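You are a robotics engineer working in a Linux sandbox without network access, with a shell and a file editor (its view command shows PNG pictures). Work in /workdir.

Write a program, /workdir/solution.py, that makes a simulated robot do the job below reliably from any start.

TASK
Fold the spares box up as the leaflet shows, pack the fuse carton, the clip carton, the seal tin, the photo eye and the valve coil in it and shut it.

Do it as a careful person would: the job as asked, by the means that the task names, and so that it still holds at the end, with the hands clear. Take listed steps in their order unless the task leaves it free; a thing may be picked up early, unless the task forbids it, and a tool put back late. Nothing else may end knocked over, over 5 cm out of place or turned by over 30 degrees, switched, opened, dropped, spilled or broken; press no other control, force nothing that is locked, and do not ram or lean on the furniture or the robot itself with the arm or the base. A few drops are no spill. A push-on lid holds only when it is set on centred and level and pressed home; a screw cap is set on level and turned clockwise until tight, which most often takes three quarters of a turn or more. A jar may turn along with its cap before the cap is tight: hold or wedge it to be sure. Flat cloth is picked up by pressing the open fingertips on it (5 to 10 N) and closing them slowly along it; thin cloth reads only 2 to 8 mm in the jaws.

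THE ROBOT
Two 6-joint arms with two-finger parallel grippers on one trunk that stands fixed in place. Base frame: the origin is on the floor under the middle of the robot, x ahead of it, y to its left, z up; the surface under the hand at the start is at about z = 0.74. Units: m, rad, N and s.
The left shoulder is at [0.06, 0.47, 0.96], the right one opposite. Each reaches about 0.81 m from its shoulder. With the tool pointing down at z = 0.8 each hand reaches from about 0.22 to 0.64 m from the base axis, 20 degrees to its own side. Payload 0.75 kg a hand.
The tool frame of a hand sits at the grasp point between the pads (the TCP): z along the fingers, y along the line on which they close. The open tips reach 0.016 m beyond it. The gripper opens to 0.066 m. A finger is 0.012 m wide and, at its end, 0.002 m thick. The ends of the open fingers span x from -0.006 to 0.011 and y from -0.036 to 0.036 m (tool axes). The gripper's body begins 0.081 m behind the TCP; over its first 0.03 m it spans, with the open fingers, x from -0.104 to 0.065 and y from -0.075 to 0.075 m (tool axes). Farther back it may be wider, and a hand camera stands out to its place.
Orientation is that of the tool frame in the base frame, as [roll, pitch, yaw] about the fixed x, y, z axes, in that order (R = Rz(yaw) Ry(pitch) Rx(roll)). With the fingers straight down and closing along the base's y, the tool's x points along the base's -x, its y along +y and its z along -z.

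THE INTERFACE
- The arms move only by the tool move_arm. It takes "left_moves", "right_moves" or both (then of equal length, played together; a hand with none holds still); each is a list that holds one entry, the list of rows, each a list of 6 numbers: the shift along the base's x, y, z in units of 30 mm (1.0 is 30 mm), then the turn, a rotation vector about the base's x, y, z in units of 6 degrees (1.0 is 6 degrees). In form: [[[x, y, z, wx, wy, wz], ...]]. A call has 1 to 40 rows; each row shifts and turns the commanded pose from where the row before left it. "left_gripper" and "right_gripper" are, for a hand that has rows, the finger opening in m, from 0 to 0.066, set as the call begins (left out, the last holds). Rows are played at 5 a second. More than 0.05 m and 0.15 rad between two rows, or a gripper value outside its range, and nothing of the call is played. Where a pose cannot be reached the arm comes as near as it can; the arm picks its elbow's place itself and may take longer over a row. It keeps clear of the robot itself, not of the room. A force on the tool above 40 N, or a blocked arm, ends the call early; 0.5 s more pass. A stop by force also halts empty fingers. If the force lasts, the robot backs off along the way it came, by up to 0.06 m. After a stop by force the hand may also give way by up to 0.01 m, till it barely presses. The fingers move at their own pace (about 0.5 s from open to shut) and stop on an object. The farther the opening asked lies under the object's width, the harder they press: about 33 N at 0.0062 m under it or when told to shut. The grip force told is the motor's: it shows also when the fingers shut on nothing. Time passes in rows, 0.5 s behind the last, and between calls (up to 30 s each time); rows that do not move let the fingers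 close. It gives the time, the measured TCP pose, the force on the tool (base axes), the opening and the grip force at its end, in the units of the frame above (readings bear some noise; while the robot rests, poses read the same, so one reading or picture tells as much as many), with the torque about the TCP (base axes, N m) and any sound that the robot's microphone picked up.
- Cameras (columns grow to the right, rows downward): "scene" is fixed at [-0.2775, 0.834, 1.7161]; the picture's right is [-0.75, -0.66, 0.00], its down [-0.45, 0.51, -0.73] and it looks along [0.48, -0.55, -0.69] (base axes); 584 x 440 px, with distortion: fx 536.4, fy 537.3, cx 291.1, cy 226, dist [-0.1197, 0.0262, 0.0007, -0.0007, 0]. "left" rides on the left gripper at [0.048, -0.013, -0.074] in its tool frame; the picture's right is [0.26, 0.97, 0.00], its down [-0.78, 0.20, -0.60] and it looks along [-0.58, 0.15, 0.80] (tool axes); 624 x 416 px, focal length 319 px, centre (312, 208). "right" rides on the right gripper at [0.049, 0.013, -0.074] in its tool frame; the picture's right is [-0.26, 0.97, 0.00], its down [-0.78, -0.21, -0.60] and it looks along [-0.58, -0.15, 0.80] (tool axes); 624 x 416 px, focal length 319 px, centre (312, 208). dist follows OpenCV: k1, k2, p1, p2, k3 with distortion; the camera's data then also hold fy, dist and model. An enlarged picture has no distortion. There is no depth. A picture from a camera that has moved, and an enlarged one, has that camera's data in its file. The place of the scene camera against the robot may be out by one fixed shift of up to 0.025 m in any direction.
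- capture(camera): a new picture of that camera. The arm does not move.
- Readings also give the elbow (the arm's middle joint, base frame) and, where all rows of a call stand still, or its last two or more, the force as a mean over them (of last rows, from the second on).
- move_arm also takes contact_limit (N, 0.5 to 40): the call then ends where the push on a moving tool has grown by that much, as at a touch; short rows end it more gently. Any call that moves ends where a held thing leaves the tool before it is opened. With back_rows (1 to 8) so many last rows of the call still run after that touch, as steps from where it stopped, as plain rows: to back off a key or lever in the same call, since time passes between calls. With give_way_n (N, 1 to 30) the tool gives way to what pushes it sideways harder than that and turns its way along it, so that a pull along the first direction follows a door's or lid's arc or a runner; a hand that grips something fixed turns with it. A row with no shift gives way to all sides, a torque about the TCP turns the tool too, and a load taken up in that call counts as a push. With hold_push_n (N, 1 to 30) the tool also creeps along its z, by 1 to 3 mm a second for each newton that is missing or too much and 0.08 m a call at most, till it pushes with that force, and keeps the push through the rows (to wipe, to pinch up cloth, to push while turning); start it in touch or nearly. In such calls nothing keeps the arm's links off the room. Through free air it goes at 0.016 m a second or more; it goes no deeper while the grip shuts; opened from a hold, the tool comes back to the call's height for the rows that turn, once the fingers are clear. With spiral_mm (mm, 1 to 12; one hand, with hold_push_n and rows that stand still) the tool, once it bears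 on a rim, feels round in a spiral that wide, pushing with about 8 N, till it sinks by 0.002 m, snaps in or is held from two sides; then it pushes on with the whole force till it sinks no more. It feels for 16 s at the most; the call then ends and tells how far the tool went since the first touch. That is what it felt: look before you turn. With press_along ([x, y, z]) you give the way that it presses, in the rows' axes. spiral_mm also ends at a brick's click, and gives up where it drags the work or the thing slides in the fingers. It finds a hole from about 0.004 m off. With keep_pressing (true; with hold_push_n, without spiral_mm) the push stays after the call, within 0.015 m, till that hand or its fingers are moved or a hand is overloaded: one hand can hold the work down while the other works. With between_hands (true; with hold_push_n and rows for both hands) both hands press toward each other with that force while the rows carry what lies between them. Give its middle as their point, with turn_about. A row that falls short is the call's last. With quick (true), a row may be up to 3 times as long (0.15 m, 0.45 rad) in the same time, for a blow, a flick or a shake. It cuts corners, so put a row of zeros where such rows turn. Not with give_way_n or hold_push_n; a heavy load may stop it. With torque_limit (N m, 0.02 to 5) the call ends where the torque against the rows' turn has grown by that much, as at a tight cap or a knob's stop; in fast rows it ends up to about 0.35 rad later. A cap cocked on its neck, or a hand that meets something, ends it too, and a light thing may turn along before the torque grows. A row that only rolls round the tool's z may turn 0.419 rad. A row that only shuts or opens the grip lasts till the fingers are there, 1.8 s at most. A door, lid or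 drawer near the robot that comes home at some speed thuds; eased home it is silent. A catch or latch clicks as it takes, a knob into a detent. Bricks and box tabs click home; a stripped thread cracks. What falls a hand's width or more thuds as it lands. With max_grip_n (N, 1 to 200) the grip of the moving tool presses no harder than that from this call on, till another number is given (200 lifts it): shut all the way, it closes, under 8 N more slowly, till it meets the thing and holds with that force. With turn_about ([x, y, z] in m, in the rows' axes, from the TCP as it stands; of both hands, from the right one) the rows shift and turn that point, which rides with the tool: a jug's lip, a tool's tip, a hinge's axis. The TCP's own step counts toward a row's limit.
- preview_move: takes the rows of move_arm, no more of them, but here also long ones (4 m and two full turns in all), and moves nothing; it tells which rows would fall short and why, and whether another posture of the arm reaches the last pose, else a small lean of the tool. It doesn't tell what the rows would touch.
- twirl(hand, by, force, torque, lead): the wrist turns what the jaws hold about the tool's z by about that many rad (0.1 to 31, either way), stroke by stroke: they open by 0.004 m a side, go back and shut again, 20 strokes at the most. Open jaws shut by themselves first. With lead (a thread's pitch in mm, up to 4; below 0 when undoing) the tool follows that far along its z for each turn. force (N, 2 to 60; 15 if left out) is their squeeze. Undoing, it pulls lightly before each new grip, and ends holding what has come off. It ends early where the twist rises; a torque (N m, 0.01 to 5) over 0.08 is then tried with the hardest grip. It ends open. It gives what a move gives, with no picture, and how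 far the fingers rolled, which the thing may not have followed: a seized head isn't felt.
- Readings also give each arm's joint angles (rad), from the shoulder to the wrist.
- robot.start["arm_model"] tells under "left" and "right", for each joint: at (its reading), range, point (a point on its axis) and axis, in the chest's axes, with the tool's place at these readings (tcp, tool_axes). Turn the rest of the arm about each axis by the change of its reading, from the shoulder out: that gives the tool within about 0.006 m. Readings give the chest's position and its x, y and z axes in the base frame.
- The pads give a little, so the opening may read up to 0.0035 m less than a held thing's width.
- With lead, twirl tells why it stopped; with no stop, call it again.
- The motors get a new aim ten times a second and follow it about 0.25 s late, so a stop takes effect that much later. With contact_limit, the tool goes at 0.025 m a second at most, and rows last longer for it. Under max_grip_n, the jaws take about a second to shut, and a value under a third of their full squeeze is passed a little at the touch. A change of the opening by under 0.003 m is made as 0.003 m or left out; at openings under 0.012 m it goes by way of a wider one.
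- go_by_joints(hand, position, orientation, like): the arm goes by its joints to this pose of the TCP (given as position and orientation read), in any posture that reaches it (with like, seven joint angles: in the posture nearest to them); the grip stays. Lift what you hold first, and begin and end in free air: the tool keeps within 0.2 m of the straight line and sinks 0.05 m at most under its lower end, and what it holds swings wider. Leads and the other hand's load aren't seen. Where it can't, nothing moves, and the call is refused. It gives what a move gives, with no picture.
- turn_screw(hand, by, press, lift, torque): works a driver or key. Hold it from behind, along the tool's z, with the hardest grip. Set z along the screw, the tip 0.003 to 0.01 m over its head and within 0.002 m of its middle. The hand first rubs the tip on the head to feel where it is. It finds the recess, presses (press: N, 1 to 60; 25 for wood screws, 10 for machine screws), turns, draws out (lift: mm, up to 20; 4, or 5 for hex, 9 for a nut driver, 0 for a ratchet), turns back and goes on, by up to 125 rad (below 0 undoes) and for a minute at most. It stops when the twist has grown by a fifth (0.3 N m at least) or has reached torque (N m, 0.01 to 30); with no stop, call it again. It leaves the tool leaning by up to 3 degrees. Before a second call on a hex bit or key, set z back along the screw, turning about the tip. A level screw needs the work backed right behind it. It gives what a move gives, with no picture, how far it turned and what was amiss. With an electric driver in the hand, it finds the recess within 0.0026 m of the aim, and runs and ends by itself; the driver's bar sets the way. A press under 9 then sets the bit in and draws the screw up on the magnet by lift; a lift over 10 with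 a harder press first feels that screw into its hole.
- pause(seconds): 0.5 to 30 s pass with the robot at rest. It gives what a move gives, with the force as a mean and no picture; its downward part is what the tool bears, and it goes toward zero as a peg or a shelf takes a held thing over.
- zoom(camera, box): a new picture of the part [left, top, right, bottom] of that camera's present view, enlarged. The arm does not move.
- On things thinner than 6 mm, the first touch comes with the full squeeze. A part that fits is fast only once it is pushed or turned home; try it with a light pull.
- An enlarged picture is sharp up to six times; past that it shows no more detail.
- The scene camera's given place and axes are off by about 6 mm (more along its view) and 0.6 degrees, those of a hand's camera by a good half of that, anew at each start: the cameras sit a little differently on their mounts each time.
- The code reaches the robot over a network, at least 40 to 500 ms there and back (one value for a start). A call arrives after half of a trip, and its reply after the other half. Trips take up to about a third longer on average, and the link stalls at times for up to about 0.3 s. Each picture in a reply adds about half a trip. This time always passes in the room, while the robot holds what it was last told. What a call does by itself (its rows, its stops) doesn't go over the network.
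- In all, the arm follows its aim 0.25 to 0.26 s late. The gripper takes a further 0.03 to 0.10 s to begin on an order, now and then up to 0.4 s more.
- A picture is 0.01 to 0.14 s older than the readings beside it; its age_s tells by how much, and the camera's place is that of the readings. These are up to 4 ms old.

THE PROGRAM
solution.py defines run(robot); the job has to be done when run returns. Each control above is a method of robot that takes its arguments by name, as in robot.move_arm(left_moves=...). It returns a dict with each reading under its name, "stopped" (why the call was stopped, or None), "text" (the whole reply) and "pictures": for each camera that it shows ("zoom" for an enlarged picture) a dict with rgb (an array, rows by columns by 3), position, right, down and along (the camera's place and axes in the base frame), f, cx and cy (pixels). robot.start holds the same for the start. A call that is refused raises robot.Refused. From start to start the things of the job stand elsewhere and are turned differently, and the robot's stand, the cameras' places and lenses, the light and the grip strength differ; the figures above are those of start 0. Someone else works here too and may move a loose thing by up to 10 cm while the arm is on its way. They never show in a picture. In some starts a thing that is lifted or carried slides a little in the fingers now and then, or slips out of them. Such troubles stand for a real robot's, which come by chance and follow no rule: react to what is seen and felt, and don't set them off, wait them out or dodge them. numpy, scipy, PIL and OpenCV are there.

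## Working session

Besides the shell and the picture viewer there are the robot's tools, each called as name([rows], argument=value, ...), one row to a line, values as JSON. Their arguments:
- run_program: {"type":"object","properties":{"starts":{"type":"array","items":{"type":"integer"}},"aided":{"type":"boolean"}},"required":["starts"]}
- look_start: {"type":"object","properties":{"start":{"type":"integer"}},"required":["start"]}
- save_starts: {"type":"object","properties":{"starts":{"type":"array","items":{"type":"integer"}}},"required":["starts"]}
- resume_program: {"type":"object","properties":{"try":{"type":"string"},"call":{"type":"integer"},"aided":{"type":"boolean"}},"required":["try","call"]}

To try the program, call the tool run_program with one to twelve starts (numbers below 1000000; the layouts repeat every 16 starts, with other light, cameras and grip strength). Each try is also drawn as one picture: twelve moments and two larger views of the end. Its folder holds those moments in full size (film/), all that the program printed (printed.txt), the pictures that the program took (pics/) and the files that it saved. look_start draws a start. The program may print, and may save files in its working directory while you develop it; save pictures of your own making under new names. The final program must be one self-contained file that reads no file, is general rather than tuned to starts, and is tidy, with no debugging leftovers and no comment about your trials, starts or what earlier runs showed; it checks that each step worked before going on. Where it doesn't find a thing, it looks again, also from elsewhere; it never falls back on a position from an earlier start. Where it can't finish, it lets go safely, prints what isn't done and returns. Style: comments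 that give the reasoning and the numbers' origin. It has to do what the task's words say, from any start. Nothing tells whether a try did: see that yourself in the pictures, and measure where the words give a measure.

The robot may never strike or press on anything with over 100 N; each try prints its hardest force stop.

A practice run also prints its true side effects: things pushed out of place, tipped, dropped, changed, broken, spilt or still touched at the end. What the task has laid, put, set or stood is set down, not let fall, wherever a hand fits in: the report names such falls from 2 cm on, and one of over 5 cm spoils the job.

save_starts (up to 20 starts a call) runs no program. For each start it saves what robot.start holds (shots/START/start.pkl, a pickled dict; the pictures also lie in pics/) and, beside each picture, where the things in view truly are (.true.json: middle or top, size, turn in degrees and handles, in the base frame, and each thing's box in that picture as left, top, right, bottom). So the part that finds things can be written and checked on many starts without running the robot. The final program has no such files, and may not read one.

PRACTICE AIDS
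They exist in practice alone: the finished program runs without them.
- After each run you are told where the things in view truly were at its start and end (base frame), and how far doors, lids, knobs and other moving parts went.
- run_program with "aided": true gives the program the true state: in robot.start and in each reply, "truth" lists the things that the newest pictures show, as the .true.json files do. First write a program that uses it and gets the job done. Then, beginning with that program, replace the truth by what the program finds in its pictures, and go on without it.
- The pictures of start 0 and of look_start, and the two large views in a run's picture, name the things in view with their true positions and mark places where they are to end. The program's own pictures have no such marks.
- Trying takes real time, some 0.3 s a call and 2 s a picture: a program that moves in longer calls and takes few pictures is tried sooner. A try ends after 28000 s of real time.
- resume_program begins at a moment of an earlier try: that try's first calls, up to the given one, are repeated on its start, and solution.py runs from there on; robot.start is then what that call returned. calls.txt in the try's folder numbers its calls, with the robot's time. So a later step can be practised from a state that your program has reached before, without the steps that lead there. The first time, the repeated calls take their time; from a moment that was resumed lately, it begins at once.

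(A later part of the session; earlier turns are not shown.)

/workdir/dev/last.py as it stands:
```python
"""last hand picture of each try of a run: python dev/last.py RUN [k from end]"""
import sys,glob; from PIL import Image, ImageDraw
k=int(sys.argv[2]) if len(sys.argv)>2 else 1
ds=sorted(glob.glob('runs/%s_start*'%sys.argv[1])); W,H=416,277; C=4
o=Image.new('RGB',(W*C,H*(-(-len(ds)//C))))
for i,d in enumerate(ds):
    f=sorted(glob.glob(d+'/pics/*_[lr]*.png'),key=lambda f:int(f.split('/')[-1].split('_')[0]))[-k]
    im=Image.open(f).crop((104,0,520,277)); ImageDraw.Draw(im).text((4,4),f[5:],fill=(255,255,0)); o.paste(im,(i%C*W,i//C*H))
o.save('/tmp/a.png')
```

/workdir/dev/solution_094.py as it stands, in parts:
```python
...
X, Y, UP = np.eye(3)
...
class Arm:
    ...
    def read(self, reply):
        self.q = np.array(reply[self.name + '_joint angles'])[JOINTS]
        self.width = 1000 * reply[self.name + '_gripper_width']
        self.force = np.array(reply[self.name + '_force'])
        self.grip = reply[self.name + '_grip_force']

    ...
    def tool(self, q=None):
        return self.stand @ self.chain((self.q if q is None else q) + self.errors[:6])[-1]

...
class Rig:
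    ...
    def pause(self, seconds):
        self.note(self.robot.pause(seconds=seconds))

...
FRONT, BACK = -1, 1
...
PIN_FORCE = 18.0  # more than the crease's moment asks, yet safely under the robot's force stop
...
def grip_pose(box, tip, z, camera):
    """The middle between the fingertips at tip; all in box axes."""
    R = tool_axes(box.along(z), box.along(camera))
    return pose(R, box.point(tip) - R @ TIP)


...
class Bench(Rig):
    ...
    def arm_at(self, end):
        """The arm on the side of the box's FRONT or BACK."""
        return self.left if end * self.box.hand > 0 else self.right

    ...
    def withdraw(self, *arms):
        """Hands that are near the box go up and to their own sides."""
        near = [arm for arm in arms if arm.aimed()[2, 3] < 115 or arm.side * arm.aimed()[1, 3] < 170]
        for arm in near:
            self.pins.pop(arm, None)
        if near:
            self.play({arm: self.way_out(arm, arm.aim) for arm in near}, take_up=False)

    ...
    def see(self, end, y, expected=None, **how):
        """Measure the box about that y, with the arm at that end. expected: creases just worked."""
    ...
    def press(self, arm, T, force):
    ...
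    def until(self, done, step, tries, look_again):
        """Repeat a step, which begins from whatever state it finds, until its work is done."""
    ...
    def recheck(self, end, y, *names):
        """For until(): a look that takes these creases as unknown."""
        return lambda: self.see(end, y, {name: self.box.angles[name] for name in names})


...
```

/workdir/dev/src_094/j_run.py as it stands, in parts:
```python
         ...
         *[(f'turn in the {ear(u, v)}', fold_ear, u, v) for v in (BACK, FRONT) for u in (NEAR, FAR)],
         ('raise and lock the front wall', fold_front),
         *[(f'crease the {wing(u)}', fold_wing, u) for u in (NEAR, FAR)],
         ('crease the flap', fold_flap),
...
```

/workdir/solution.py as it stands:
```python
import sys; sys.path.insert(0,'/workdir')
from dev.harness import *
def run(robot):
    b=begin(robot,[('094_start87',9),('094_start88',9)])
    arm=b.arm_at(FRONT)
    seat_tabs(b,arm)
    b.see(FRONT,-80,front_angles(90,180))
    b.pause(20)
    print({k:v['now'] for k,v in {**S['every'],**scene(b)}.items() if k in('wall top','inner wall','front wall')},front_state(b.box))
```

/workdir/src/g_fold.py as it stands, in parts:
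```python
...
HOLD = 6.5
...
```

```bash
cd /workdir && cut -c1-200 runs/097_start87/log.txt; grep -n "PIN_FORCE" src/*.py | head
```

```text
480 1008s seat_tabs:1761>withdraw:1171 | l [-3,93,102] e3.4 w0/26 F[4,-3,-3] B=(375,-14,742,-3,0)  
481 1015s press:1270>travel:1163 | r [-1,-73,68] e3.4 w0/24 F[-4,-4,1]   
482 1016s seat_tabs:1763>press:1271 | r [0,-75,67] e1.1 w0/24 F[-4,-5,0]   
483 1018s seat_tabs:1763>press:1275 | r [-2,-76,55] e2.8 w0/23 F[0,2,26] wt=90 iw=90 B=(375,-14,741,-3,0)  
484 1025s seat_tabs:1764 pause B=(375,-14,742,-3,0)  
485 1027s views:1208>travel:1160 | r [9,-158,101] e5.7 w0/24 F[5,4,-2] B=(374,-16,742,-3,0)  
486 1034s views:1208>travel:1163 | r [-28,-166,225,37,-161,218] e5.3 w66/0 F[-4,-5,-1]   
  SEE 488 ok [373.2 -16.   -3.5] err [-0.2 -0.1 -0.2] front wall 89(90) wall top 96(90) inner wall 92(90) near front ear 85(90)
490 1058s  pause   
src/f_bench.py:4:PIN_FORCE = 18.0  # more than the crease's moment asks, yet safely under the robot's force stop
src/f_bench.py:47:            ease = arm.ease(there, PIN_FORCE) if margin > best else 0
src/f_bench.py:306:                    self.press(arm, shifted(T, -shift), PIN_FORCE)
src/f_bench.py:314:                self.bear_down(arm, PIN_FORCE)
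```

```bash
cd /workdir && cp dev/src_094/g_fold.py src/g_fold.py && cat >> src/g_fold.py <<'E'


def seat_tabs(bench):
    """The tabs catch before they are fully down, with the wall top still sloping. Press it level."""
    arm, seated = bench.arm_at(FRONT), False

    def step(_):
        nonlocal seated
        bench.withdraw(*bench.arms)
        # With their broad side across the wall top, the fingertips cannot miss its raised inner edge.
        T = grip_pose(bench.box, (0, -76, 56), -UP, Y)
        bench.press(arm, T, PIN_FORCE)
        bench.pause(HOLD)
        seated = T[2, 3] - arm.tool()[2, 3] < 8  # any lower, they have slid off the wall
        bench.see(FRONT, -80)

    bench.until(lambda: seated, step, 3, bench.recheck(FRONT, -80))
E
python - <<'E'
p='/workdir/src/j_run.py'; s=open(p).read()
a="         ('raise and lock the front wall', fold_front),\n"
assert a in s
open(p,'w').write(s.replace(a,a+"         ('seat its tabs', seat_tabs),\n"))
E
python build.py && diff dev/solution_094.py solution.py; cp solution.py dev/solution_098.py; md5sum solution.py; python dev/unused.py | tail -5; sed -n 1,30p solution.py; cat dev/fakeall.sh
```

```text
1788a1789,1805
> def seat_tabs(bench):
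>     """The tabs catch before they are fully down, with the wall top still sloping. Press it level."""
>     arm, seated = bench.arm_at(FRONT), False
> 
>     def step(_):
>         nonlocal seated
>         bench.withdraw(*bench.arms)
>         # With their broad side across the wall top, the fingertips cannot miss its raised inner edge.
>         T = grip_pose(bench.box, (0, -76, 56), -UP, Y)
>         bench.press(arm, T, PIN_FORCE)
>         bench.pause(HOLD)
>         seated = T[2, 3] - arm.tool()[2, 3] < 8  # any lower, they have slid off the wall
>         bench.see(FRONT, -80)
> 
>     bench.until(lambda: seated, step, 3, bench.recheck(FRONT, -80))
> 
> 
2295a2313
>          ('seat its tabs', seat_tabs),
2af0c7b978b06db787b1217e53a7f65c  solution.py
unused run
lines 2336 longest 120 over 120: []
"""Fold the spares box as its leaflet shows, pack the five parts and shut it.

Lengths are in millimetres and forces in newtons. Angles are in degrees, but for joint
angles, rotation vectors and yaws, which are in radians. The work frame is the robot's base
frame lifted to the table top. Poses are 4 x 4 matrices.

The plan follows from how the card and the arms behave:
- A crease keeps only about 0.6 of the angle at which it was held for some seconds. So every
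  panel is folded well past square and held there, and then stands by itself.
- The box weighs next to nothing, so one hand pins it while the other folds.
- The arms are read some degrees wrong and their joints stick. The flat blank is a target of
  known size, so the hand cameras first use it to calibrate both arms.
- After every step a hand camera measures the box, and a step that fell short is done again.
"""
from collections import namedtuple
from itertools import count, islice, product

import cv2
import numpy as np
from scipy.ndimage import map_coordinates
from scipy.optimize import least_squares

TABLE_HEIGHT = 740.0
X, Y, UP = np.eye(3)


class Trouble(Exception):
    """A step could not be carried out as planned."""


#!/bin/bash
cd /workdir; seq 0 15 | xargs -P2 -I{} sh -c 'python dev/fake.py {} > /tmp/f{}.txt 2>&1'
for n in $(seq 0 15); do echo "$n $(grep -E "FAILED|CRASH|TROUBLE|table|platform|Error" /tmp/f$n.txt | cut -c1-120) leaflet $(grep leaflet /tmp/f$n.txt | awk '{print $NF}' | sort -n | tail -1) $(grep real /tmp/f$n.txt | sed -E 's/real.*calls//; s/ 2:.* 12:/ 12:/')"; done
```

```bash
cd /workdir; (timeout 500 python dev/fake.py 4 > /tmp/f4.txt 2>&1 & timeout 500 python dev/fake.py 7 > /tmp/f7.txt 2>&1; wait); for n in 4 7; do grep -E "FAILED|CRASH|TROUBLE|Error|real" /tmp/f$n.txt | cut -c1-220; done; md5sum solution.py
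```

```text
real 15 s calls 0:60 1:109 2:49 3:37 4:26 5:15 6:25 7:15 8:79 9:8 10:41 11:38 12:37 13:11 14:22 15:23 16:23 17:21 18:23 19:38 20:7 total 707
real 14 s calls 0:61 1:65 2:48 3:37 4:26 5:15 6:25 7:15 8:79 9:8 10:41 11:38 12:37 13:11 14:45 15:23 16:23 17:21 18:23 19:39 20:7 total 687
2af0c7b978b06db787b1217e53a7f65c  solution.py
```

run_program(starts=[105,106,107,108,109,110,111,116,119,120])

```text
start 105: the program ran to its end; ended at 1788 s after 828 calls; force stops 0; side effects: none; picture: runs/098_start105/film.png
truly, at the start (base frame, m): spares box middle [0.331, -0.058, 0.741], turned -3.0 degrees; fuse carton middle [0.321, -0.367, 0.75], turned -157.0 degrees; spares box inside top [0.331, -0.056, 0.743], turned -3.0 degrees; clip carton middle [0.256, 0.324, 0.75], turned 84.0 degrees; seal tin middle [0.398, -0.429, 0.749], turned -11.0 degrees; photo eye middle [0.453, -0.286, 0.75], turned 78.0 degrees; valve coil middle [0.35, 0.328, 0.751], turned 132.0 degrees; spares box inner wall middle [0.322, -0.225, 0.741], turned to -0.0 degrees (shut 90.0, open 0.0); spares box right front ear middle [0.448, -0.172, 0.741], turned to -0.0 degrees (shut 90.0, open 0.0); spares box wall top middle [0.324, -0.196, 0.741], turned to -0.0 degrees (shut 90.0, open 0.0); spares box front wall middle [0.325, -0.166, 0.741], turned to -0.0 degrees (shut 90.0, open 0.0); spares box back wall middle [0.336, 0.05, 0.741], turned to -0.0 degrees (shut 90.0, open 0.0); spares box left back ear middle [0.213, 0.056, 0.741], turned to 0.0 degrees (shut 90.0, open 0.0); spares box lid middle [0.341, 0.153, 0.741], turned to 0.0 degrees (shut 90.0, open 0.0); spares box left lid wing middle [0.229, 0.162, 0.741], turned to 0.0 degrees (shut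 90.0, open 0.0); spares box right side middle [0.454, -0.064, 0.741], turned to 0.0 degrees (shut 90.0, open 0.0)
truly, at the end (base frame, m): spares box middle [0.376, 0.0, 0.741], turned 0.0 degrees; spares box wall top middle [0.376, -0.078, 0.795], turned to 90.4 degrees (shut 90.0, open 0.0); spares box front wall middle [0.376, -0.082, 0.768], turned to 89.5 degrees (shut 90.0, open 0.0); spares box back wall middle [0.376, 0.083, 0.768], turned to 87.7 degrees (shut 90.0, open 0.0); spares box inner wall middle [0.376, -0.074, 0.768], turned to 88.8 degrees (shut 90.0, open 0.0)
truly, parts that move: spares box inner wall turns from 90 (shut) to 0 (open) degrees: -0 at the start, -0.1 to 110.8 on the way, 88.8 at the end; spares box right front ear turns from 90 (shut) to 0 (open) degrees: -0 at the start, -24.6 to 151.9 on the way, 89.6 at the end; spares box wall top turns from 90 (shut) to 0 (open) degrees: -0 at the start, -0.4 to 98.5 on the way, 90.4 at the end; spares box front wall turns from 90 (shut) to 0 (open) degrees: -0 at the start, -0.1 to 90.6 on the way, 89.5 at the end; spares box back wall turns from 90 (shut) to 0 (open) degrees: -0 at the start, -1.3 to 90.5 on the way, 87.7 at the end; spares box left back ear turns from 90 (shut) to 0 (open) degrees: 0 at the start, -39.4 to 151.7 on the way, 89.7 at the end; spares box lid turns from 90 (shut) to 0 (open) degrees: 0 at the start, -0.1 to 94 on the way, 94 at the end; spares box left lid wing turns from 90 (shut) to 0 (open) degrees: 0 at the start, 0 to 154.6 on the way, 90.6 at the end

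start 106: the program ran to its end; ended at 1585 s after 818 calls; force stops 0; side effects: none; picture: runs/098_start106/film.png
truly, at the start (base frame, m): spares box middle [0.478, 0.029, 0.741], turned -17.0 degrees; fuse carton middle [0.65, -0.275, 0.75], turned 112.0 degrees; spares box inside top [0.479, 0.031, 0.743], turned -17.0 degrees; clip carton middle [0.358, 0.508, 0.75], turned -137.0 degrees; seal tin middle [0.653, -0.134, 0.749], turned 9.0 degrees; photo eye middle [0.448, -0.248, 0.75], turned -25.0 degrees; valve coil middle [0.51, 0.444, 0.751], turned -155.0 degrees; spares box left lid wing middle [0.434, 0.267, 0.741], turned to 0.0 degrees (shut 90.0, open 0.0); spares box left back ear middle [0.392, 0.168, 0.741], turned to 0.0 degrees (shut 90.0, open 0.0); spares box lid middle [0.54, 0.231, 0.741], turned to 0.0 degrees (shut 90.0, open 0.0); spares box back wall middle [0.51, 0.133, 0.741], turned to -0.0 degrees (shut 90.0, open 0.0); spares box left side middle [0.36, 0.066, 0.741], turned to 0.0 degrees (shut 90.0, open 0.0); spares box lid flap middle [0.569, 0.325, 0.741], turned to 0.0 degrees (shut 90.0, open 0.0); spares box right lid wing middle [0.649, 0.201, 0.741], turned to 0.0 degrees (shut 90.0, open 0.0); spares box left front ear middle [0.329, -0.037, 0.741], turned to -0.0 degrees (shut 90.0, open 0.0); spares box right back ear middle [0.627, 0.096, 0.741], turned to 0.0 degrees (shut 90.0, open 0.0)
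truly, at the end (base frame, m): spares box middle [0.376, -0.004, 0.741], turned 0.0 degrees; spares box wall top middle [0.376, -0.082, 0.795], turned to 89.2 degrees (shut 90.0, open 0.0); spares box front wall middle [0.376, -0.085, 0.768], turned to 89.5 degrees (shut 90.0, open 0.0); spares box inner wall middle [0.376, -0.078, 0.769], turned to 90.0 degrees (shut 90.0, open 0.0); spares box back wall middle [0.377, 0.078, 0.768], turned to 89.9 degrees (shut 90.0, open 0.0)
truly, parts that move: spares box left lid wing turns from 90 (shut) to 0 (open) degrees: 0 at the start, 0 to 155.8 on the way, 89.8 at the end; spares box left back ear turns from 90 (shut) to 0 (open) degrees: 0 at the start, -35.7 to 151.1 on the way, 89.6 at the end; spares box lid turns from 90 (shut) to 0 (open) degrees: 0 at the start, -0.7 to 91.4 on the way, 91.4 at the end; spares box back wall turns from 90 (shut) to 0 (open) degrees: -0 at the start, -1.3 to 90.5 on the way, 89.9 at the end; spares box left side turns from 90 (shut) to 0 (open) degrees: 0 at the start, 0 to 148.7 on the way, 89.4 at the end; spares box lid flap turns from 90 (shut) to 0 (open) degrees: 0 at the start, 0 to 124.3 on the way, 88.8 at the end; spares box right lid wing turns from 90 (shut) to 0 (open) degrees: 0 at the start, 0 to 165.4 on the way, 97.3 at the end; spares box left front ear turns from 90 (shut) to 0 (open) degrees: -0 at the start, -35.8 to 152.4 on the way, 89.6 at the end

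start 107: the program ran to its end; ended at 1872 s after 824 calls; force stops 0; side effects: none; picture: runs/098_start107/film.png
truly, at the start (base frame, m): spares box middle [0.346, -0.123, 0.741], turned -7.0 degrees; fuse carton middle [0.276, -0.375, 0.75], turned 173.0 degrees; spares box inside top [0.346, -0.121, 0.743], turned -7.0 degrees; clip carton middle [0.503, 0.367, 0.75], turned 153.0 degrees; seal tin middle [0.36, -0.444, 0.749], turned 49.0 degrees; photo eye middle [0.474, -0.428, 0.75], turned -69.0 degrees; valve coil middle [0.455, 0.28, 0.751], turned -75.0 degrees; spares box right front ear middle [0.455, -0.245, 0.741], turned to -0.0 degrees (shut 90.0, open 0.0); spares box inner wall middle [0.325, -0.289, 0.741], turned to -0.0 degrees (shut 90.0, open 0.0); spares box wall top middle [0.329, -0.26, 0.741], turned to -0.0 degrees (shut 90.0, open 0.0); spares box front wall middle [0.333, -0.23, 0.741], turned to -0.0 degrees (shut 90.0, open 0.0); spares box left back ear middle [0.238, -0.001, 0.741], turned to 0.0 degrees (shut 90.0, open 0.0); spares box back wall middle [0.36, -0.016, 0.741], turned to -0.0 degrees (shut 90.0, open 0.0); spares box left lid wing middle [0.262, 0.104, 0.741], turned to 0.0 degrees (shut 90.0, open 0.0); spares box lid middle [0.373, 0.087, 0.741], turned to 0.0 degrees (shut 90.0, open 0.0); spares box right side middle [0.468, -0.139, 0.741], turned to 0.0 degrees (shut 90.0, open 0.0)
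truly, at the end (base frame, m): spares box middle [0.37, -0.012, 0.741], turned -1.0 degrees; spares box wall top middle [0.368, -0.091, 0.794], turned to 94.1 degrees (shut 90.0, open 0.0); spares box inner wall middle [0.368, -0.087, 0.768], turned to 85.1 degrees (shut 90.0, open 0.0); spares box back wall middle [0.372, 0.07, 0.768], turned to 87.8 degrees (shut 90.0, open 0.0)
truly, parts that move: spares box right front ear turns from 90 (shut) to 0 (open) degrees: -0 at the start, -41.5 to 152.7 on the way, 89.6 at the end; spares box inner wall turns from 90 (shut) to 0 (open) degrees: -0 at the start, -0.3 to 110.4 on the way, 85.1 at the end; spares box wall top turns from 90 (shut) to 0 (open) degrees: -0 at the start, -0.4 to 98.3 on the way, 94.1 at the end; spares box front wall turns from 90 (shut) to 0 (open) degrees: -0 at the start, -0.1 to 90.6 on the way, 89.5 at the end; spares box left back ear turns from 90 (shut) to 0 (open) degrees: 0 at the start, -53.5 to 151.6 on the way, 89.7 at the end; spares box back wall turns from 90 (shut) to 0 (open) degrees: -0 at the start, -1 to 90.5 on the way, 87.8 at the end; spares box left lid wing turns from 90 (shut) to 0 (open) degrees: 0 at the start, 0 to 159.2 on the way, 89.5 at the end; spares box lid turns from 90 (shut) to 0 (open) degrees: 0 at the start, -0.4 to 93.9 on the way, 93.9 at the end

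start 108: the program ran to its end; ended at 1906 s after 856 calls; force stops 1, the hardest at 40 N; side effects: none; picture: runs/098_start108/film.png
truly, at the start (base frame, m): spares box middle [0.377, -0.006, 0.741], turned -10.0 degrees; fuse carton middle [0.377, -0.385, 0.75], turned 145.0 degrees; spares box inside top [0.377, -0.004, 0.743], turned -10.0 degrees; clip carton middle [0.519, 0.39, 0.75], turned 68.0 degrees; seal tin middle [0.392, -0.298, 0.749], turned 28.0 degrees; photo eye middle [0.292, -0.258, 0.75], turned -175.0 degrees; valve coil middle [0.422, 0.34, 0.751], turned -94.0 degrees; spares box back wall middle [0.394, 0.101, 0.741], turned to 0.0 degrees (shut 90.0, open 0.0); spares box left back ear middle [0.273, 0.12, 0.741], turned to 0.0 degrees (shut 90.0, open 0.0); spares box left side middle [0.255, 0.014, 0.741], turned to 0.0 degrees (shut 90.0, open 0.0); spares box left lid wing middle [0.301, 0.224, 0.741], turned to 0.0 degrees (shut 90.0, open 0.0); spares box lid middle [0.411, 0.202, 0.741], turned to -0.0 degrees (shut 90.0, open 0.0); spares box inner wall middle [0.349, -0.171, 0.741], turned to 0.0 degrees (shut 90.0, open 0.0); spares box wall top middle [0.354, -0.142, 0.741], turned to 0.0 degrees (shut 90.0, open 0.0); spares box front wall middle [0.359, -0.113, 0.741], turned to 0.0 degrees (shut 90.0, open 0.0); spares box right back ear middle [0.516, 0.08, 0.741], turned to 0.0 degrees (shut 90.0, open 0.0)
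truly, at the end (base frame, m): spares box wall top middle [0.375, -0.085, 0.794], turned to 94.1 degrees (shut 90.0, open 0.0); spares box front wall middle [0.375, -0.088, 0.768], turned to 89.5 degrees (shut 90.0, open 0.0); spares box inner wall middle [0.376, -0.081, 0.768], turned to 85.1 degrees (shut 90.0, open 0.0); spares box back wall middle [0.378, 0.076, 0.768], turned to 87.7 degrees (shut 90.0, open 0.0)
truly, parts that move: spares box back wall turns from 90 (shut) to 0 (open) degrees: 0 at the start, -0.7 to 90.5 on the way, 87.7 at the end; spares box left back ear turns from 90 (shut) to 0 (open) degrees: 0 at the start, -43.8 to 151.2 on the way, 89.5 at the end; spares box left side turns from 90 (shut) to 0 (open) degrees: 0 at the start, 0 to 150.7 on the way, 89.8 at the end; spares box left lid wing turns from 90 (shut) to 0 (open) degrees: 0 at the start, 0 to 157.3 on the way, 90.1 at the end; spares box lid turns from 90 (shut) to 0 (open) degrees: -0 at the start, -0.6 to 94.2 on the way, 94.2 at the end; spares box inner wall turns from 90 (shut) to 0 (open) degrees: 0 at the start, -0.1 to 110.7 on the way, 85.1 at the end; spares box wall top turns from 90 (shut) to 0 (open) degrees: 0 at the start, -0.1 to 98 on the way, 94.1 at the end; spares box front wall turns from 90 (shut) to 0 (open) degrees: 0 at the start, -0.1 to 90.6 on the way, 89.5 at the end

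start 109: the program ran to its end; ended at 1753 s after 790 calls; force stops 0; side effects: none; picture: runs/098_start109/film.png
truly, at the start (base frame, m): spares box middle [0.462, -0.147, 0.741], turned 5.0 degrees; fuse carton middle [0.612, -0.528, 0.75], turned 93.0 degrees; spares box inside top [0.462, -0.145, 0.743], turned 5.0 degrees; clip carton middle [0.483, 0.384, 0.75], turned 167.0 degrees; seal tin middle [0.393, -0.496, 0.749], turned 144.0 degrees; photo eye middle [0.585, -0.427, 0.75], turned 141.0 degrees; valve coil middle [0.579, 0.172, 0.751], turned 131.0 degrees; spares box inner wall middle [0.476, -0.314, 0.741], turned to -0.0 degrees (shut 90.0, open 0.0); spares box left lid wing middle [0.331, 0.057, 0.741], turned to 0.0 degrees (shut 90.0, open 0.0); spares box wall top middle [0.474, -0.284, 0.741], turned to -0.0 degrees (shut 90.0, open 0.0); spares box left back ear middle [0.33, -0.05, 0.741], turned to 0.0 degrees (shut 90.0, open 0.0); spares box lid middle [0.444, 0.064, 0.741], turned to 0.0 degrees (shut 90.0, open 0.0); spares box front wall middle [0.471, -0.255, 0.741], turned to -0.0 degrees (shut 90.0, open 0.0); spares box left front ear middle [0.349, -0.264, 0.741], turned to -0.0 degrees (shut 90.0, open 0.0); spares box back wall middle [0.453, -0.039, 0.741], turned to -0.0 degrees (shut 90.0, open 0.0); spares box lid flap middle [0.435, 0.162, 0.741], turned to 0.0 degrees (shut 90.0, open 0.0)
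truly, at the end (base frame, m): spares box wall top middle [0.381, -0.084, 0.795], turned to 89.1 degrees (shut 90.0, open 0.0); spares box inner wall middle [0.381, -0.08, 0.769], turned to 90.2 degrees (shut 90.0, open 0.0); spares box back wall middle [0.381, 0.077, 0.768], turned to 89.9 degrees (shut 90.0, open 0.0)
truly, parts that move: spares box inner wall turns from 90 (shut) to 0 (open) degrees: -0 at the start, -0 to 110.8 on the way, 90.2 at the end; spares box left lid wing turns from 90 (shut) to 0 (open) degrees: 0 at the start, 0 to 154.4 on the way, 90.5 at the end; spares box wall top turns from 90 (shut) to 0 (open) degrees: -0 at the start, -0.5 to 98.5 on the way, 89.1 at the end; spares box left back ear turns from 90 (shut) to 0 (open) degrees: 0 at the start, -30.6 to 151.7 on the way, 89.6 at the end; spares box lid turns from 90 (shut) to 0 (open) degrees: 0 at the start, -0.8 to 92.4 on the way, 92.4 at the end; spares box front wall turns from 90 (shut) to 0 (open) degrees: -0 at the start, -0.1 to 90.7 on the way, 89.5 at the end; spares box left front ear turns from 90 (shut) to 0 (open) degrees: -0 at the start, -30.7 to 152.3 on the way, 89.6 at the end; spares box back wall turns from 90 (shut) to 0 (open) degrees: -0 at the start, -0.3 to 90.5 on the way, 89.9 at the end

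start 110: the program ran to its end; ended at 1622 s after 852 calls; force stops 0; side effects: none; picture: runs/098_start110/film.png
truly, at the start (base frame, m): spares box middle [0.397, 0.041, 0.741], turned 33.0 degrees; fuse carton middle [0.39, -0.23, 0.75], turned -70.0 degrees; spares box inside top [0.396, 0.043, 0.743], turned 33.0 degrees; clip carton middle [0.27, 0.437, 0.75], turned -74.0 degrees; seal tin middle [0.545, -0.378, 0.749], turned 40.0 degrees; photo eye middle [0.261, -0.261, 0.75], turned 47.0 degrees; valve coil middle [0.43, 0.508, 0.751], turned -180.0 degrees; spares box back wall middle [0.338, 0.132, 0.741], turned to -0.0 degrees (shut 90.0, open 0.0); spares box right back ear middle [0.442, 0.198, 0.741], turned to 0.0 degrees (shut 90.0, open 0.0); spares box lid middle [0.282, 0.219, 0.741], turned to -0.0 degrees (shut 90.0, open 0.0); spares box right lid wing middle [0.375, 0.282, 0.741], turned to 0.0 degrees (shut 90.0, open 0.0); spares box right side middle [0.5, 0.108, 0.741], turned to 0.0 degrees (shut 90.0, open 0.0); spares box left back ear middle [0.235, 0.065, 0.741], turned to 0.0 degrees (shut 90.0, open 0.0); spares box left lid wing middle [0.186, 0.16, 0.741], turned to 0.0 degrees (shut 90.0, open 0.0); spares box left front ear middle [0.352, -0.116, 0.741], turned to -0.0 degrees (shut 90.0, open 0.0); spares box left side middle [0.293, -0.026, 0.741], turned to 0.0 degrees (shut 90.0, open 0.0)
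truly, at the end (base frame, m): spares box middle [0.375, -0.008, 0.741], turned -2.0 degrees; spares box wall top middle [0.373, -0.086, 0.795], turned to 89.7 degrees (shut 90.0, open 0.0); spares box back wall middle [0.378, 0.075, 0.768], turned to 87.8 degrees (shut 90.0, open 0.0); spares box inner wall middle [0.373, -0.083, 0.768], turned to 89.5 degrees (shut 90.0, open 0.0)
truly, parts that move: spares box back wall turns from 90 (shut) to 0 (open) degrees: -0 at the start, -0.8 to 90.5 on the way, 87.8 at the end; spares box right back ear turns from 90 (shut) to 0 (open) degrees: 0 at the start, -29.7 to 152.6 on the way, 89.6 at the end; spares box lid turns from 90 (shut) to 0 (open) degrees: -0 at the start, -1 to 94.3 on the way, 94.3 at the end; spares box right lid wing turns from 90 (shut) to 0 (open) degrees: 0 at the start, 0 to 163.8 on the way, 96.2 at the end; spares box right side turns from 90 (shut) to 0 (open) degrees: 0 at the start, 0 to 147.3 on the way, 89.6 at the end; spares box left back ear turns from 90 (shut) to 0 (open) degrees: 0 at the start, -50.4 to 152.4 on the way, 89.7 at the end; spares box left lid wing turns from 90 (shut) to 0 (open) degrees: 0 at the start, 0 to 163.8 on the way, 90.2 at the end; spares box left front ear turns from 90 (shut) to 0 (open) degrees: -0 at the start, -50.4 to 151.6 on the way, 89.6 at the end

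start 111: the program ran to its end; ended at 1608 s after 819 calls; force stops 0; side effects: none; picture: runs/098_start111/film.png
truly, at the start (base frame, m): spares box middle [0.374, -0.047, 0.741], turned -3.0 degrees; fuse carton middle [0.33, -0.281, 0.75], turned -2.0 degrees; spares box inside top [0.374, -0.046, 0.743], turned -3.0 degrees; clip carton middle [0.584, 0.428, 0.75], turned 102.0 degrees; seal tin middle [0.427, -0.426, 0.749], turned -4.0 degrees; photo eye middle [0.539, -0.321, 0.75], turned -76.0 degrees; valve coil middle [0.288, 0.282, 0.751], turned -108.0 degrees; spares box back wall middle [0.379, 0.061, 0.741], turned to -0.0 degrees (shut 90.0, open 0.0); spares box left back ear middle [0.257, 0.066, 0.741], turned to 0.0 degrees (shut 90.0, open 0.0); spares box lid middle [0.384, 0.164, 0.741], turned to 0.0 degrees (shut 90.0, open 0.0); spares box left lid wing middle [0.272, 0.172, 0.741], turned to 0.0 degrees (shut 90.0, open 0.0); spares box inner wall middle [0.367, -0.215, 0.741], turned to -0.0 degrees (shut 90.0, open 0.0); spares box wall top middle [0.368, -0.185, 0.741], turned to -0.0 degrees (shut 90.0, open 0.0); spares box left side middle [0.251, -0.042, 0.741], turned to 0.0 degrees (shut 90.0, open 0.0); spares box front wall middle [0.369, -0.156, 0.741], turned to -0.0 degrees (shut 90.0, open 0.0); spares box right back ear middle [0.502, 0.054, 0.741], turned to 0.0 degrees (shut 90.0, open 0.0)
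truly, at the end (base frame, m): spares box middle [0.379, -0.012, 0.741], turned -1.0 degrees; spares box wall top middle [0.377, -0.09, 0.795], turned to 89.0 degrees (shut 90.0, open 0.0); spares box back wall middle [0.38, 0.071, 0.768], turned to 87.8 degrees (shut 90.0, open 0.0); spares box inner wall middle [0.377, -0.086, 0.769], turned to 90.3 degrees (shut 90.0, open 0.0)
truly, parts that move: spares box back wall turns from 90 (shut) to 0 (open) degrees: -0 at the start, -1.1 to 90.5 on the way, 87.8 at the end; spares box left back ear turns from 90 (shut) to 0 (open) degrees: 0 at the start, -55.3 to 152.1 on the way, 89.8 at the end; spares box lid turns from 90 (shut) to 0 (open) degrees: 0 at the start, -0.8 to 93.9 on the way, 93.9 at the end; spares box left lid wing turns from 90 (shut) to 0 (open) degrees: 0 at the start, 0 to 158.7 on the way, 89.5 at the end; spares box inner wall turns from 90 (shut) to 0 (open) degrees: -0 at the start, -0.1 to 110.8 on the way, 90.3 at the end; spares box wall top turns from 90 (shut) to 0 (open) degrees: -0 at the start, -0 to 97.9 on the way, 89 at the end; spares box left side turns from 90 (shut) to 0 (open) degrees: 0 at the start, 0 to 153.9 on the way, 89.9 at the end; spares box front wall turns from 90 (shut) to 0 (open) degrees: -0 at the start, -0.1 to 90.7 on the way, 89.5 at the end

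start 116: the program ran to its end; ended at 1792 s after 868 calls; force stops 0; side effects: none; picture: runs/098_start116/film.png
truly, at the start (base frame, m): spares box middle [0.411, 0.049, 0.741], turned -155.0 degrees; fuse carton middle [0.3, -0.329, 0.75], turned -172.0 degrees; spares box inside top [0.412, 0.048, 0.743], turned -155.0 degrees; clip carton middle [0.599, 0.202, 0.75], turned -163.0 degrees; seal tin middle [0.333, -0.481, 0.749], turned 68.0 degrees; photo eye middle [0.373, -0.324, 0.75], turned 76.0 degrees; valve coil middle [0.391, 0.302, 0.751], turned -29.0 degrees; spares box right lid wing middle [0.399, -0.193, 0.741], turned to 0.0 degrees (shut 90.0, open 0.0); spares box lid middle [0.5, -0.142, 0.741], turned to 0.0 degrees (shut 90.0, open 0.0); spares box front wall middle [0.366, 0.148, 0.741], turned to -0.0 degrees (shut 90.0, open 0.0); spares box right back ear middle [0.345, -0.1, 0.741], turned to 0.0 degrees (shut 90.0, open 0.0); spares box wall top middle [0.353, 0.175, 0.741], turned to -0.0 degrees (shut 90.0, open 0.0); spares box lid flap middle [0.541, -0.232, 0.741], turned to 0.0 degrees (shut 90.0, open 0.0); spares box right front ear middle [0.254, 0.095, 0.741], turned to -0.0 degrees (shut 90.0, open 0.0); spares box inner wall middle [0.341, 0.202, 0.741], turned to -0.0 degrees (shut 90.0, open 0.0); spares box right side middle [0.299, -0.002, 0.741], turned to 0.0 degrees (shut 90.0, open 0.0)
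truly, at the end (base frame, m): spares box middle [0.376, 0.001, 0.741], turned -179.0 degrees; fuse carton middle [0.376, -0.037, 0.753], turned 91.0 degrees; spares box inside top [0.376, 0.0, 0.743], turned -179.0 degrees; clip carton middle [0.407, 0.025, 0.753], turned 91.0 degrees; seal tin middle [0.342, 0.034, 0.752], turned 71.0 degrees; photo eye middle [0.425, -0.044, 0.753], turned -89.0 degrees; valve coil middle [0.327, -0.043, 0.754], turned 91.0 degrees; spares box wall top middle [0.374, 0.08, 0.794], turned to 93.7 degrees (shut 90.0, open 0.0); spares box front wall middle [0.374, 0.083, 0.768], turned to 89.5 degrees (shut 90.0, open 0.0); spares box right back ear middle [0.31, -0.078, 0.768], turned to 89.6 degrees (shut 90.0, open 0.0); spares box back wall middle [0.377, -0.081, 0.768], turned to 87.8 degrees (shut 90.0, open 0.0); spares box inner wall middle [0.374, 0.076, 0.768], turned to 85.5 degrees (shut 90.0, open 0.0); spares box lid flap middle [0.374, 0.072, 0.767], turned to 85.6 degrees (shut 90.0, open 0.0); spares box left back ear middle [0.444, -0.076, 0.767], turned to 89.5 degrees (shut 90.0, open 0.0)
truly, parts that move: spares box right lid wing turns from 90 (shut) to 0 (open) degrees: 0 at the start, 0 to 152.3 on the way, 89.6 at the end; spares box lid turns from 90 (shut) to 0 (open) degrees: 0 at the start, -0.7 to 94.2 on the way, 94.2 at the end; spares box front wall turns from 90 (shut) to 0 (open) degrees: -0 at the start, -0.1 to 90.7 on the way, 89.5 at the end; spares box right back ear turns from 90 (shut) to 0 (open) degrees: 0 at the start, -35.6 to 151.7 on the way, 89.6 at the end; spares box wall top turns from 90 (shut) to 0 (open) degrees: -0 at the start, -0 to 98 on the way, 93.7 at the end; spares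 box lid flap turns from 90 (shut) to 0 (open) degrees: 0 at the start, 0 to 126.3 on the way, 85.6 at the end; spares box right front ear turns from 90 (shut) to 0 (open) degrees: -0 at the start, -35.6 to 151.8 on the way, 89.6 at the end; spares box inner wall turns from 90 (shut) to 0 (open) degrees: -0 at the start, -0.1 to 109.9 on the way, 85.5 at the end

start 119: the program ran to its end; ended at 1636 s after 853 calls; force stops 0; side effects: none; picture: runs/098_start119/film.png
truly, at the start (base frame, m): spares box middle [0.433, -0.065, 0.741], turned 9.0 degrees; fuse carton middle [0.679, -0.224, 0.75], turned 23.0 degrees; spares box inside top [0.432, -0.063, 0.743], turned 9.0 degrees; clip carton middle [0.382, 0.374, 0.75], turned -86.0 degrees; seal tin middle [0.428, -0.314, 0.749], turned -85.0 degrees; photo eye middle [0.288, -0.346, 0.75], turned -147.0 degrees; valve coil middle [0.285, 0.306, 0.751], turned 171.0 degrees; spares box left lid wing middle [0.287, 0.129, 0.741], turned to 0.0 degrees (shut 90.0, open 0.0); spares box lid middle [0.399, 0.144, 0.741], turned to 0.0 degrees (shut 90.0, open 0.0); spares box left back ear middle [0.294, 0.022, 0.741], turned to 0.0 degrees (shut 90.0, open 0.0); spares box back wall middle [0.415, 0.042, 0.741], turned to -0.0 degrees (shut 90.0, open 0.0); spares box lid flap middle [0.383, 0.241, 0.741], turned to 0.0 degrees (shut 90.0, open 0.0); spares box left side middle [0.311, -0.084, 0.741], turned to 0.0 degrees (shut 90.0, open 0.0); spares box right lid wing middle [0.509, 0.165, 0.741], turned to 0.0 degrees (shut 90.0, open 0.0); spares box right back ear middle [0.537, 0.061, 0.741], turned to 0.0 degrees (shut 90.0, open 0.0); spares box left front ear middle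 [0.328, -0.19, 0.741], turned to -0.0 degrees (shut 90.0, open 0.0)
truly, at the end (base frame, m): spares box middle [0.375, -0.003, 0.741], turned -1.0 degrees; spares box wall top middle [0.373, -0.081, 0.795], turned to 87.8 degrees (shut 90.0, open 0.0); spares box front wall middle [0.373, -0.085, 0.768], turned to 89.5 degrees (shut 90.0, open 0.0); spares box inner wall middle [0.374, -0.077, 0.769], turned to 91.5 degrees (shut 90.0, open 0.0); spares box back wall middle [0.376, 0.079, 0.768], turned to 89.6 degrees (shut 90.0, open 0.0)
truly, parts that move: spares box left lid wing turns from 90 (shut) to 0 (open) degrees: 0 at the start, 0 to 152.9 on the way, 90.1 at the end; spares box lid turns from 90 (shut) to 0 (open) degrees: 0 at the start, -0.9 to 92 on the way, 92 at the end; spares box left back ear turns from 90 (shut) to 0 (open) degrees: 0 at the start, -27.2 to 152.2 on the way, 89.6 at the end; spares box back wall turns from 90 (shut) to 0 (open) degrees: -0 at the start, -0.9 to 90.5 on the way, 89.6 at the end; spares box lid flap turns from 90 (shut) to 0 (open) degrees: 0 at the start, 0 to 123.5 on the way, 88.2 at the end; spares box left side turns from 90 (shut) to 0 (open) degrees: 0 at the start, 0 to 146.1 on the way, 89.4 at the end; spares box right lid wing turns from 90 (shut) to 0 (open) degrees: 0 at the start, 0 to 159.4 on the way, 93.5 at the end; spares box right back ear turns from 90 (shut) to 0 (open) degrees: 0 at the start, -27.9 to 152.3 on the way, 89.6 at the end

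start 120: the program ran to its end; ended at 1989 s after 990 calls; force stops 0; side effects: none; picture: runs/098_start120/film.png
truly, at the start (base frame, m): spares box middle [0.398, -0.128, 0.741], turned 33.0 degrees; fuse carton middle [0.519, -0.382, 0.75], turned -179.0 degrees; spares box inside top [0.397, -0.127, 0.743], turned 33.0 degrees; clip carton middle [0.431, 0.3, 0.75], turned -23.0 degrees; seal tin middle [0.404, -0.389, 0.749], turned 163.0 degrees; photo eye middle [0.282, -0.557, 0.75], turned -131.0 degrees; valve coil middle [0.247, 0.211, 0.751], turned 90.0 degrees; spares box left front ear middle [0.353, -0.285, 0.741], turned to -0.0 degrees (shut 90.0, open 0.0); spares box inner wall middle [0.489, -0.269, 0.741], turned to -0.0 degrees (shut 90.0, open 0.0); spares box wall top middle [0.473, -0.244, 0.741], turned to -0.0 degrees (shut 90.0, open 0.0); spares box lid middle [0.284, 0.05, 0.741], turned to 0.0 degrees (shut 90.0, open 0.0); spares box front wall middle [0.457, -0.219, 0.741], turned to -0.0 degrees (shut 90.0, open 0.0); spares box back wall middle [0.34, -0.037, 0.741], turned to -0.0 degrees (shut 90.0, open 0.0); spares box left lid wing middle [0.188, -0.008, 0.741], turned to 0.0 degrees (shut 90.0, open 0.0); spares box left back ear middle [0.237, -0.104, 0.741], turned to 0.0 degrees (shut 90.0, open 0.0); spares box lid flap middle [0.231, 0.133, 0.741], turned to 0.0 degrees (shut 90.0, open 0.0)
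truly, at the end (base frame, m): spares box middle [0.375, 0.003, 0.741], turned -1.0 degrees; spares box wall top middle [0.374, -0.076, 0.794], turned to 91.7 degrees (shut 90.0, open 0.0); spares box front wall middle [0.374, -0.079, 0.768], turned to 89.5 degrees (shut 90.0, open 0.0); spares box back wall middle [0.376, 0.086, 0.768], turned to 87.8 degrees (shut 90.0, open 0.0); spares box inner wall middle [0.374, -0.072, 0.768], turned to 87.5 degrees (shut 90.0, open 0.0); spares box lid flap middle [0.374, -0.067, 0.768], turned to 85.9 degrees (shut 90.0, open 0.0); spares box lid middle [0.375, 0.01, 0.792], turned to 93.9 degrees (shut 90.0, open 0.0)
truly, parts that move: spares box left front ear turns from 90 (shut) to 0 (open) degrees: -0 at the start, -38.3 to 152.1 on the way, 89.6 at the end; spares box inner wall turns from 90 (shut) to 0 (open) degrees: -0 at the start, -0.1 to 111 on the way, 87.5 at the end; spares box wall top turns from 90 (shut) to 0 (open) degrees: -0 at the start, -0.5 to 98.4 on the way, 91.7 at the end; spares box lid turns from 90 (shut) to 0 (open) degrees: 0 at the start, -0.7 to 93.9 on the way, 93.9 at the end; spares box front wall turns from 90 (shut) to 0 (open) degrees: -0 at the start, -0.1 to 90.6 on the way, 89.5 at the end; spares box back wall turns from 90 (shut) to 0 (open) degrees: -0 at the start, -1 to 90.5 on the way, 87.8 at the end; spares box left lid wing turns from 90 (shut) to 0 (open) degrees: 0 at the start, 0 to 156.2 on the way, 90.2 at the end; spares box left back ear turns from 90 (shut) to 0 (open) degrees: 0 at the start, -38.2 to 151.6 on the way, 89.5 at the end
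```

```bash
cd /workdir; md5sum solution.py dev/solution_098.py runs/098_start105/solution.py; wc -c runs/098_start*/printed.txt; python dev/last.py 098 1 && cp /tmp/a.png /tmp/shut98.png && python dev/last.py 098 4 && cp /tmp/a.png /tmp/packed98.png
```

```text
2af0c7b978b06db787b1217e53a7f65c  solution.py
2af0c7b978b06db787b1217e53a7f65c  dev/solution_098.py
2af0c7b978b06db787b1217e53a7f65c  runs/098_start105/solution.py
0 runs/098_start105/printed.txt
0 runs/098_start106/printed.txt
0 runs/098_start107/printed.txt
0 runs/098_start108/printed.txt
0 runs/098_start109/printed.txt
0 runs/098_start110/printed.txt
0 runs/098_start111/printed.txt
0 runs/098_start116/printed.txt
0 runs/098_start119/printed.txt
0 runs/098_start120/printed.txt
0 total
```

View /tmp/packed98.png

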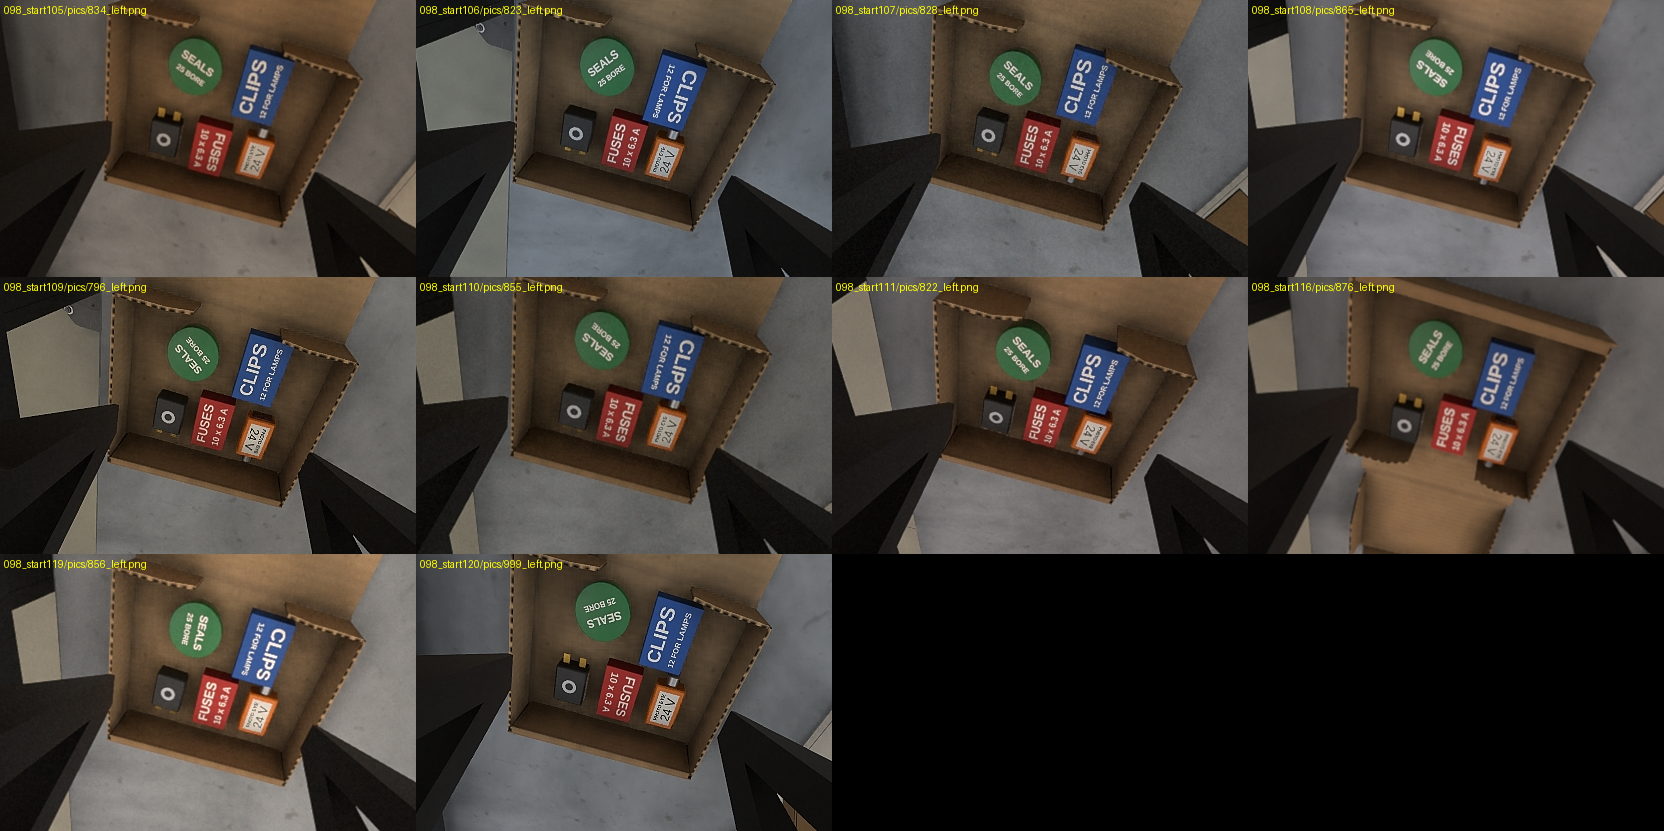

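View /tmp/shut98.png

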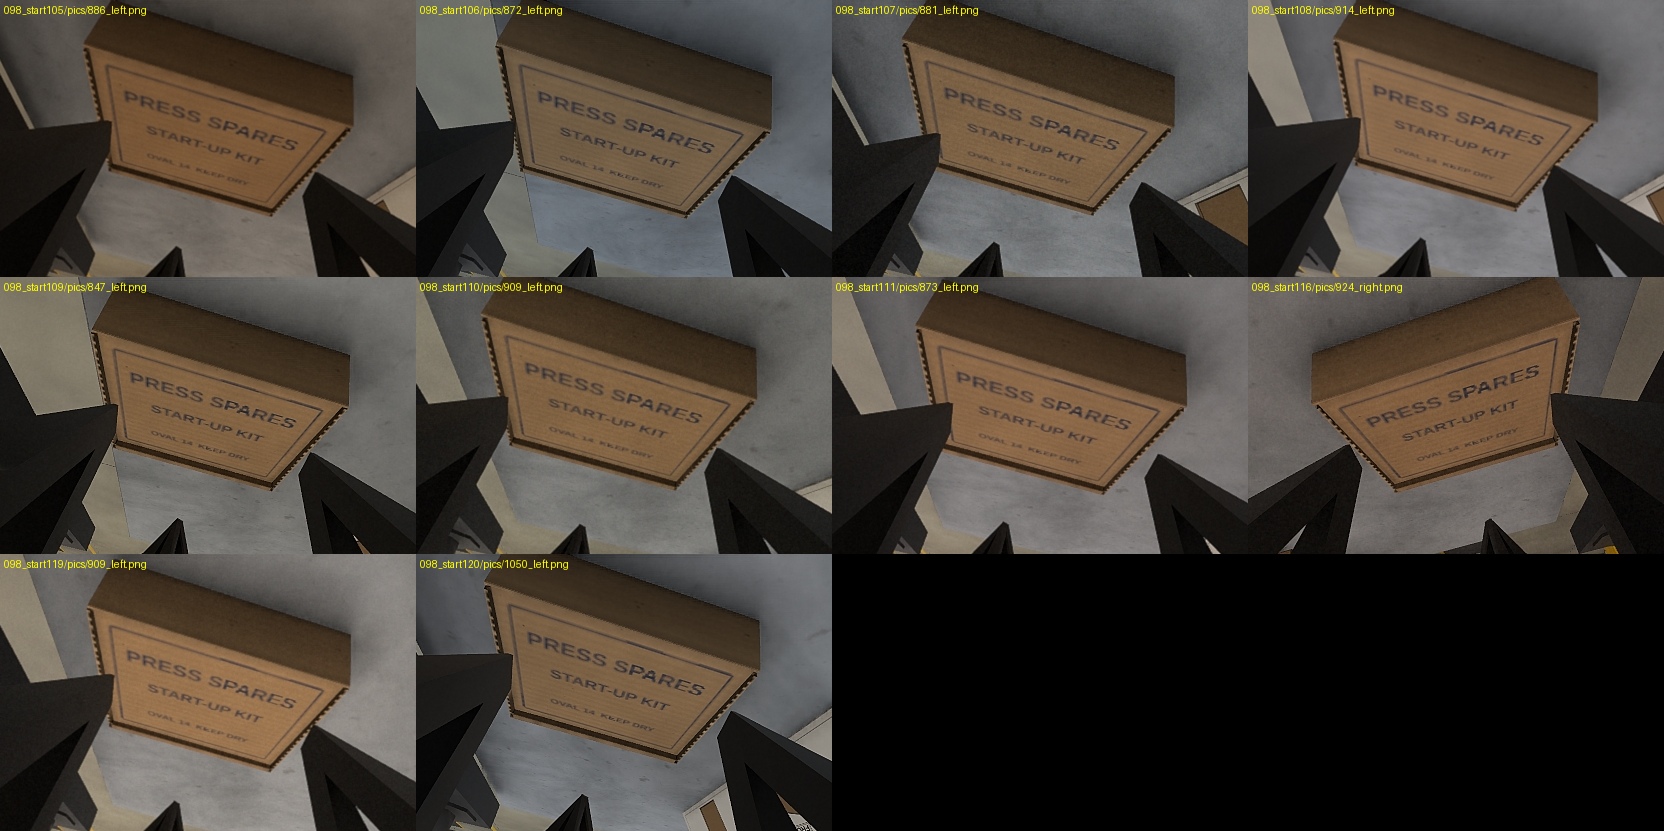

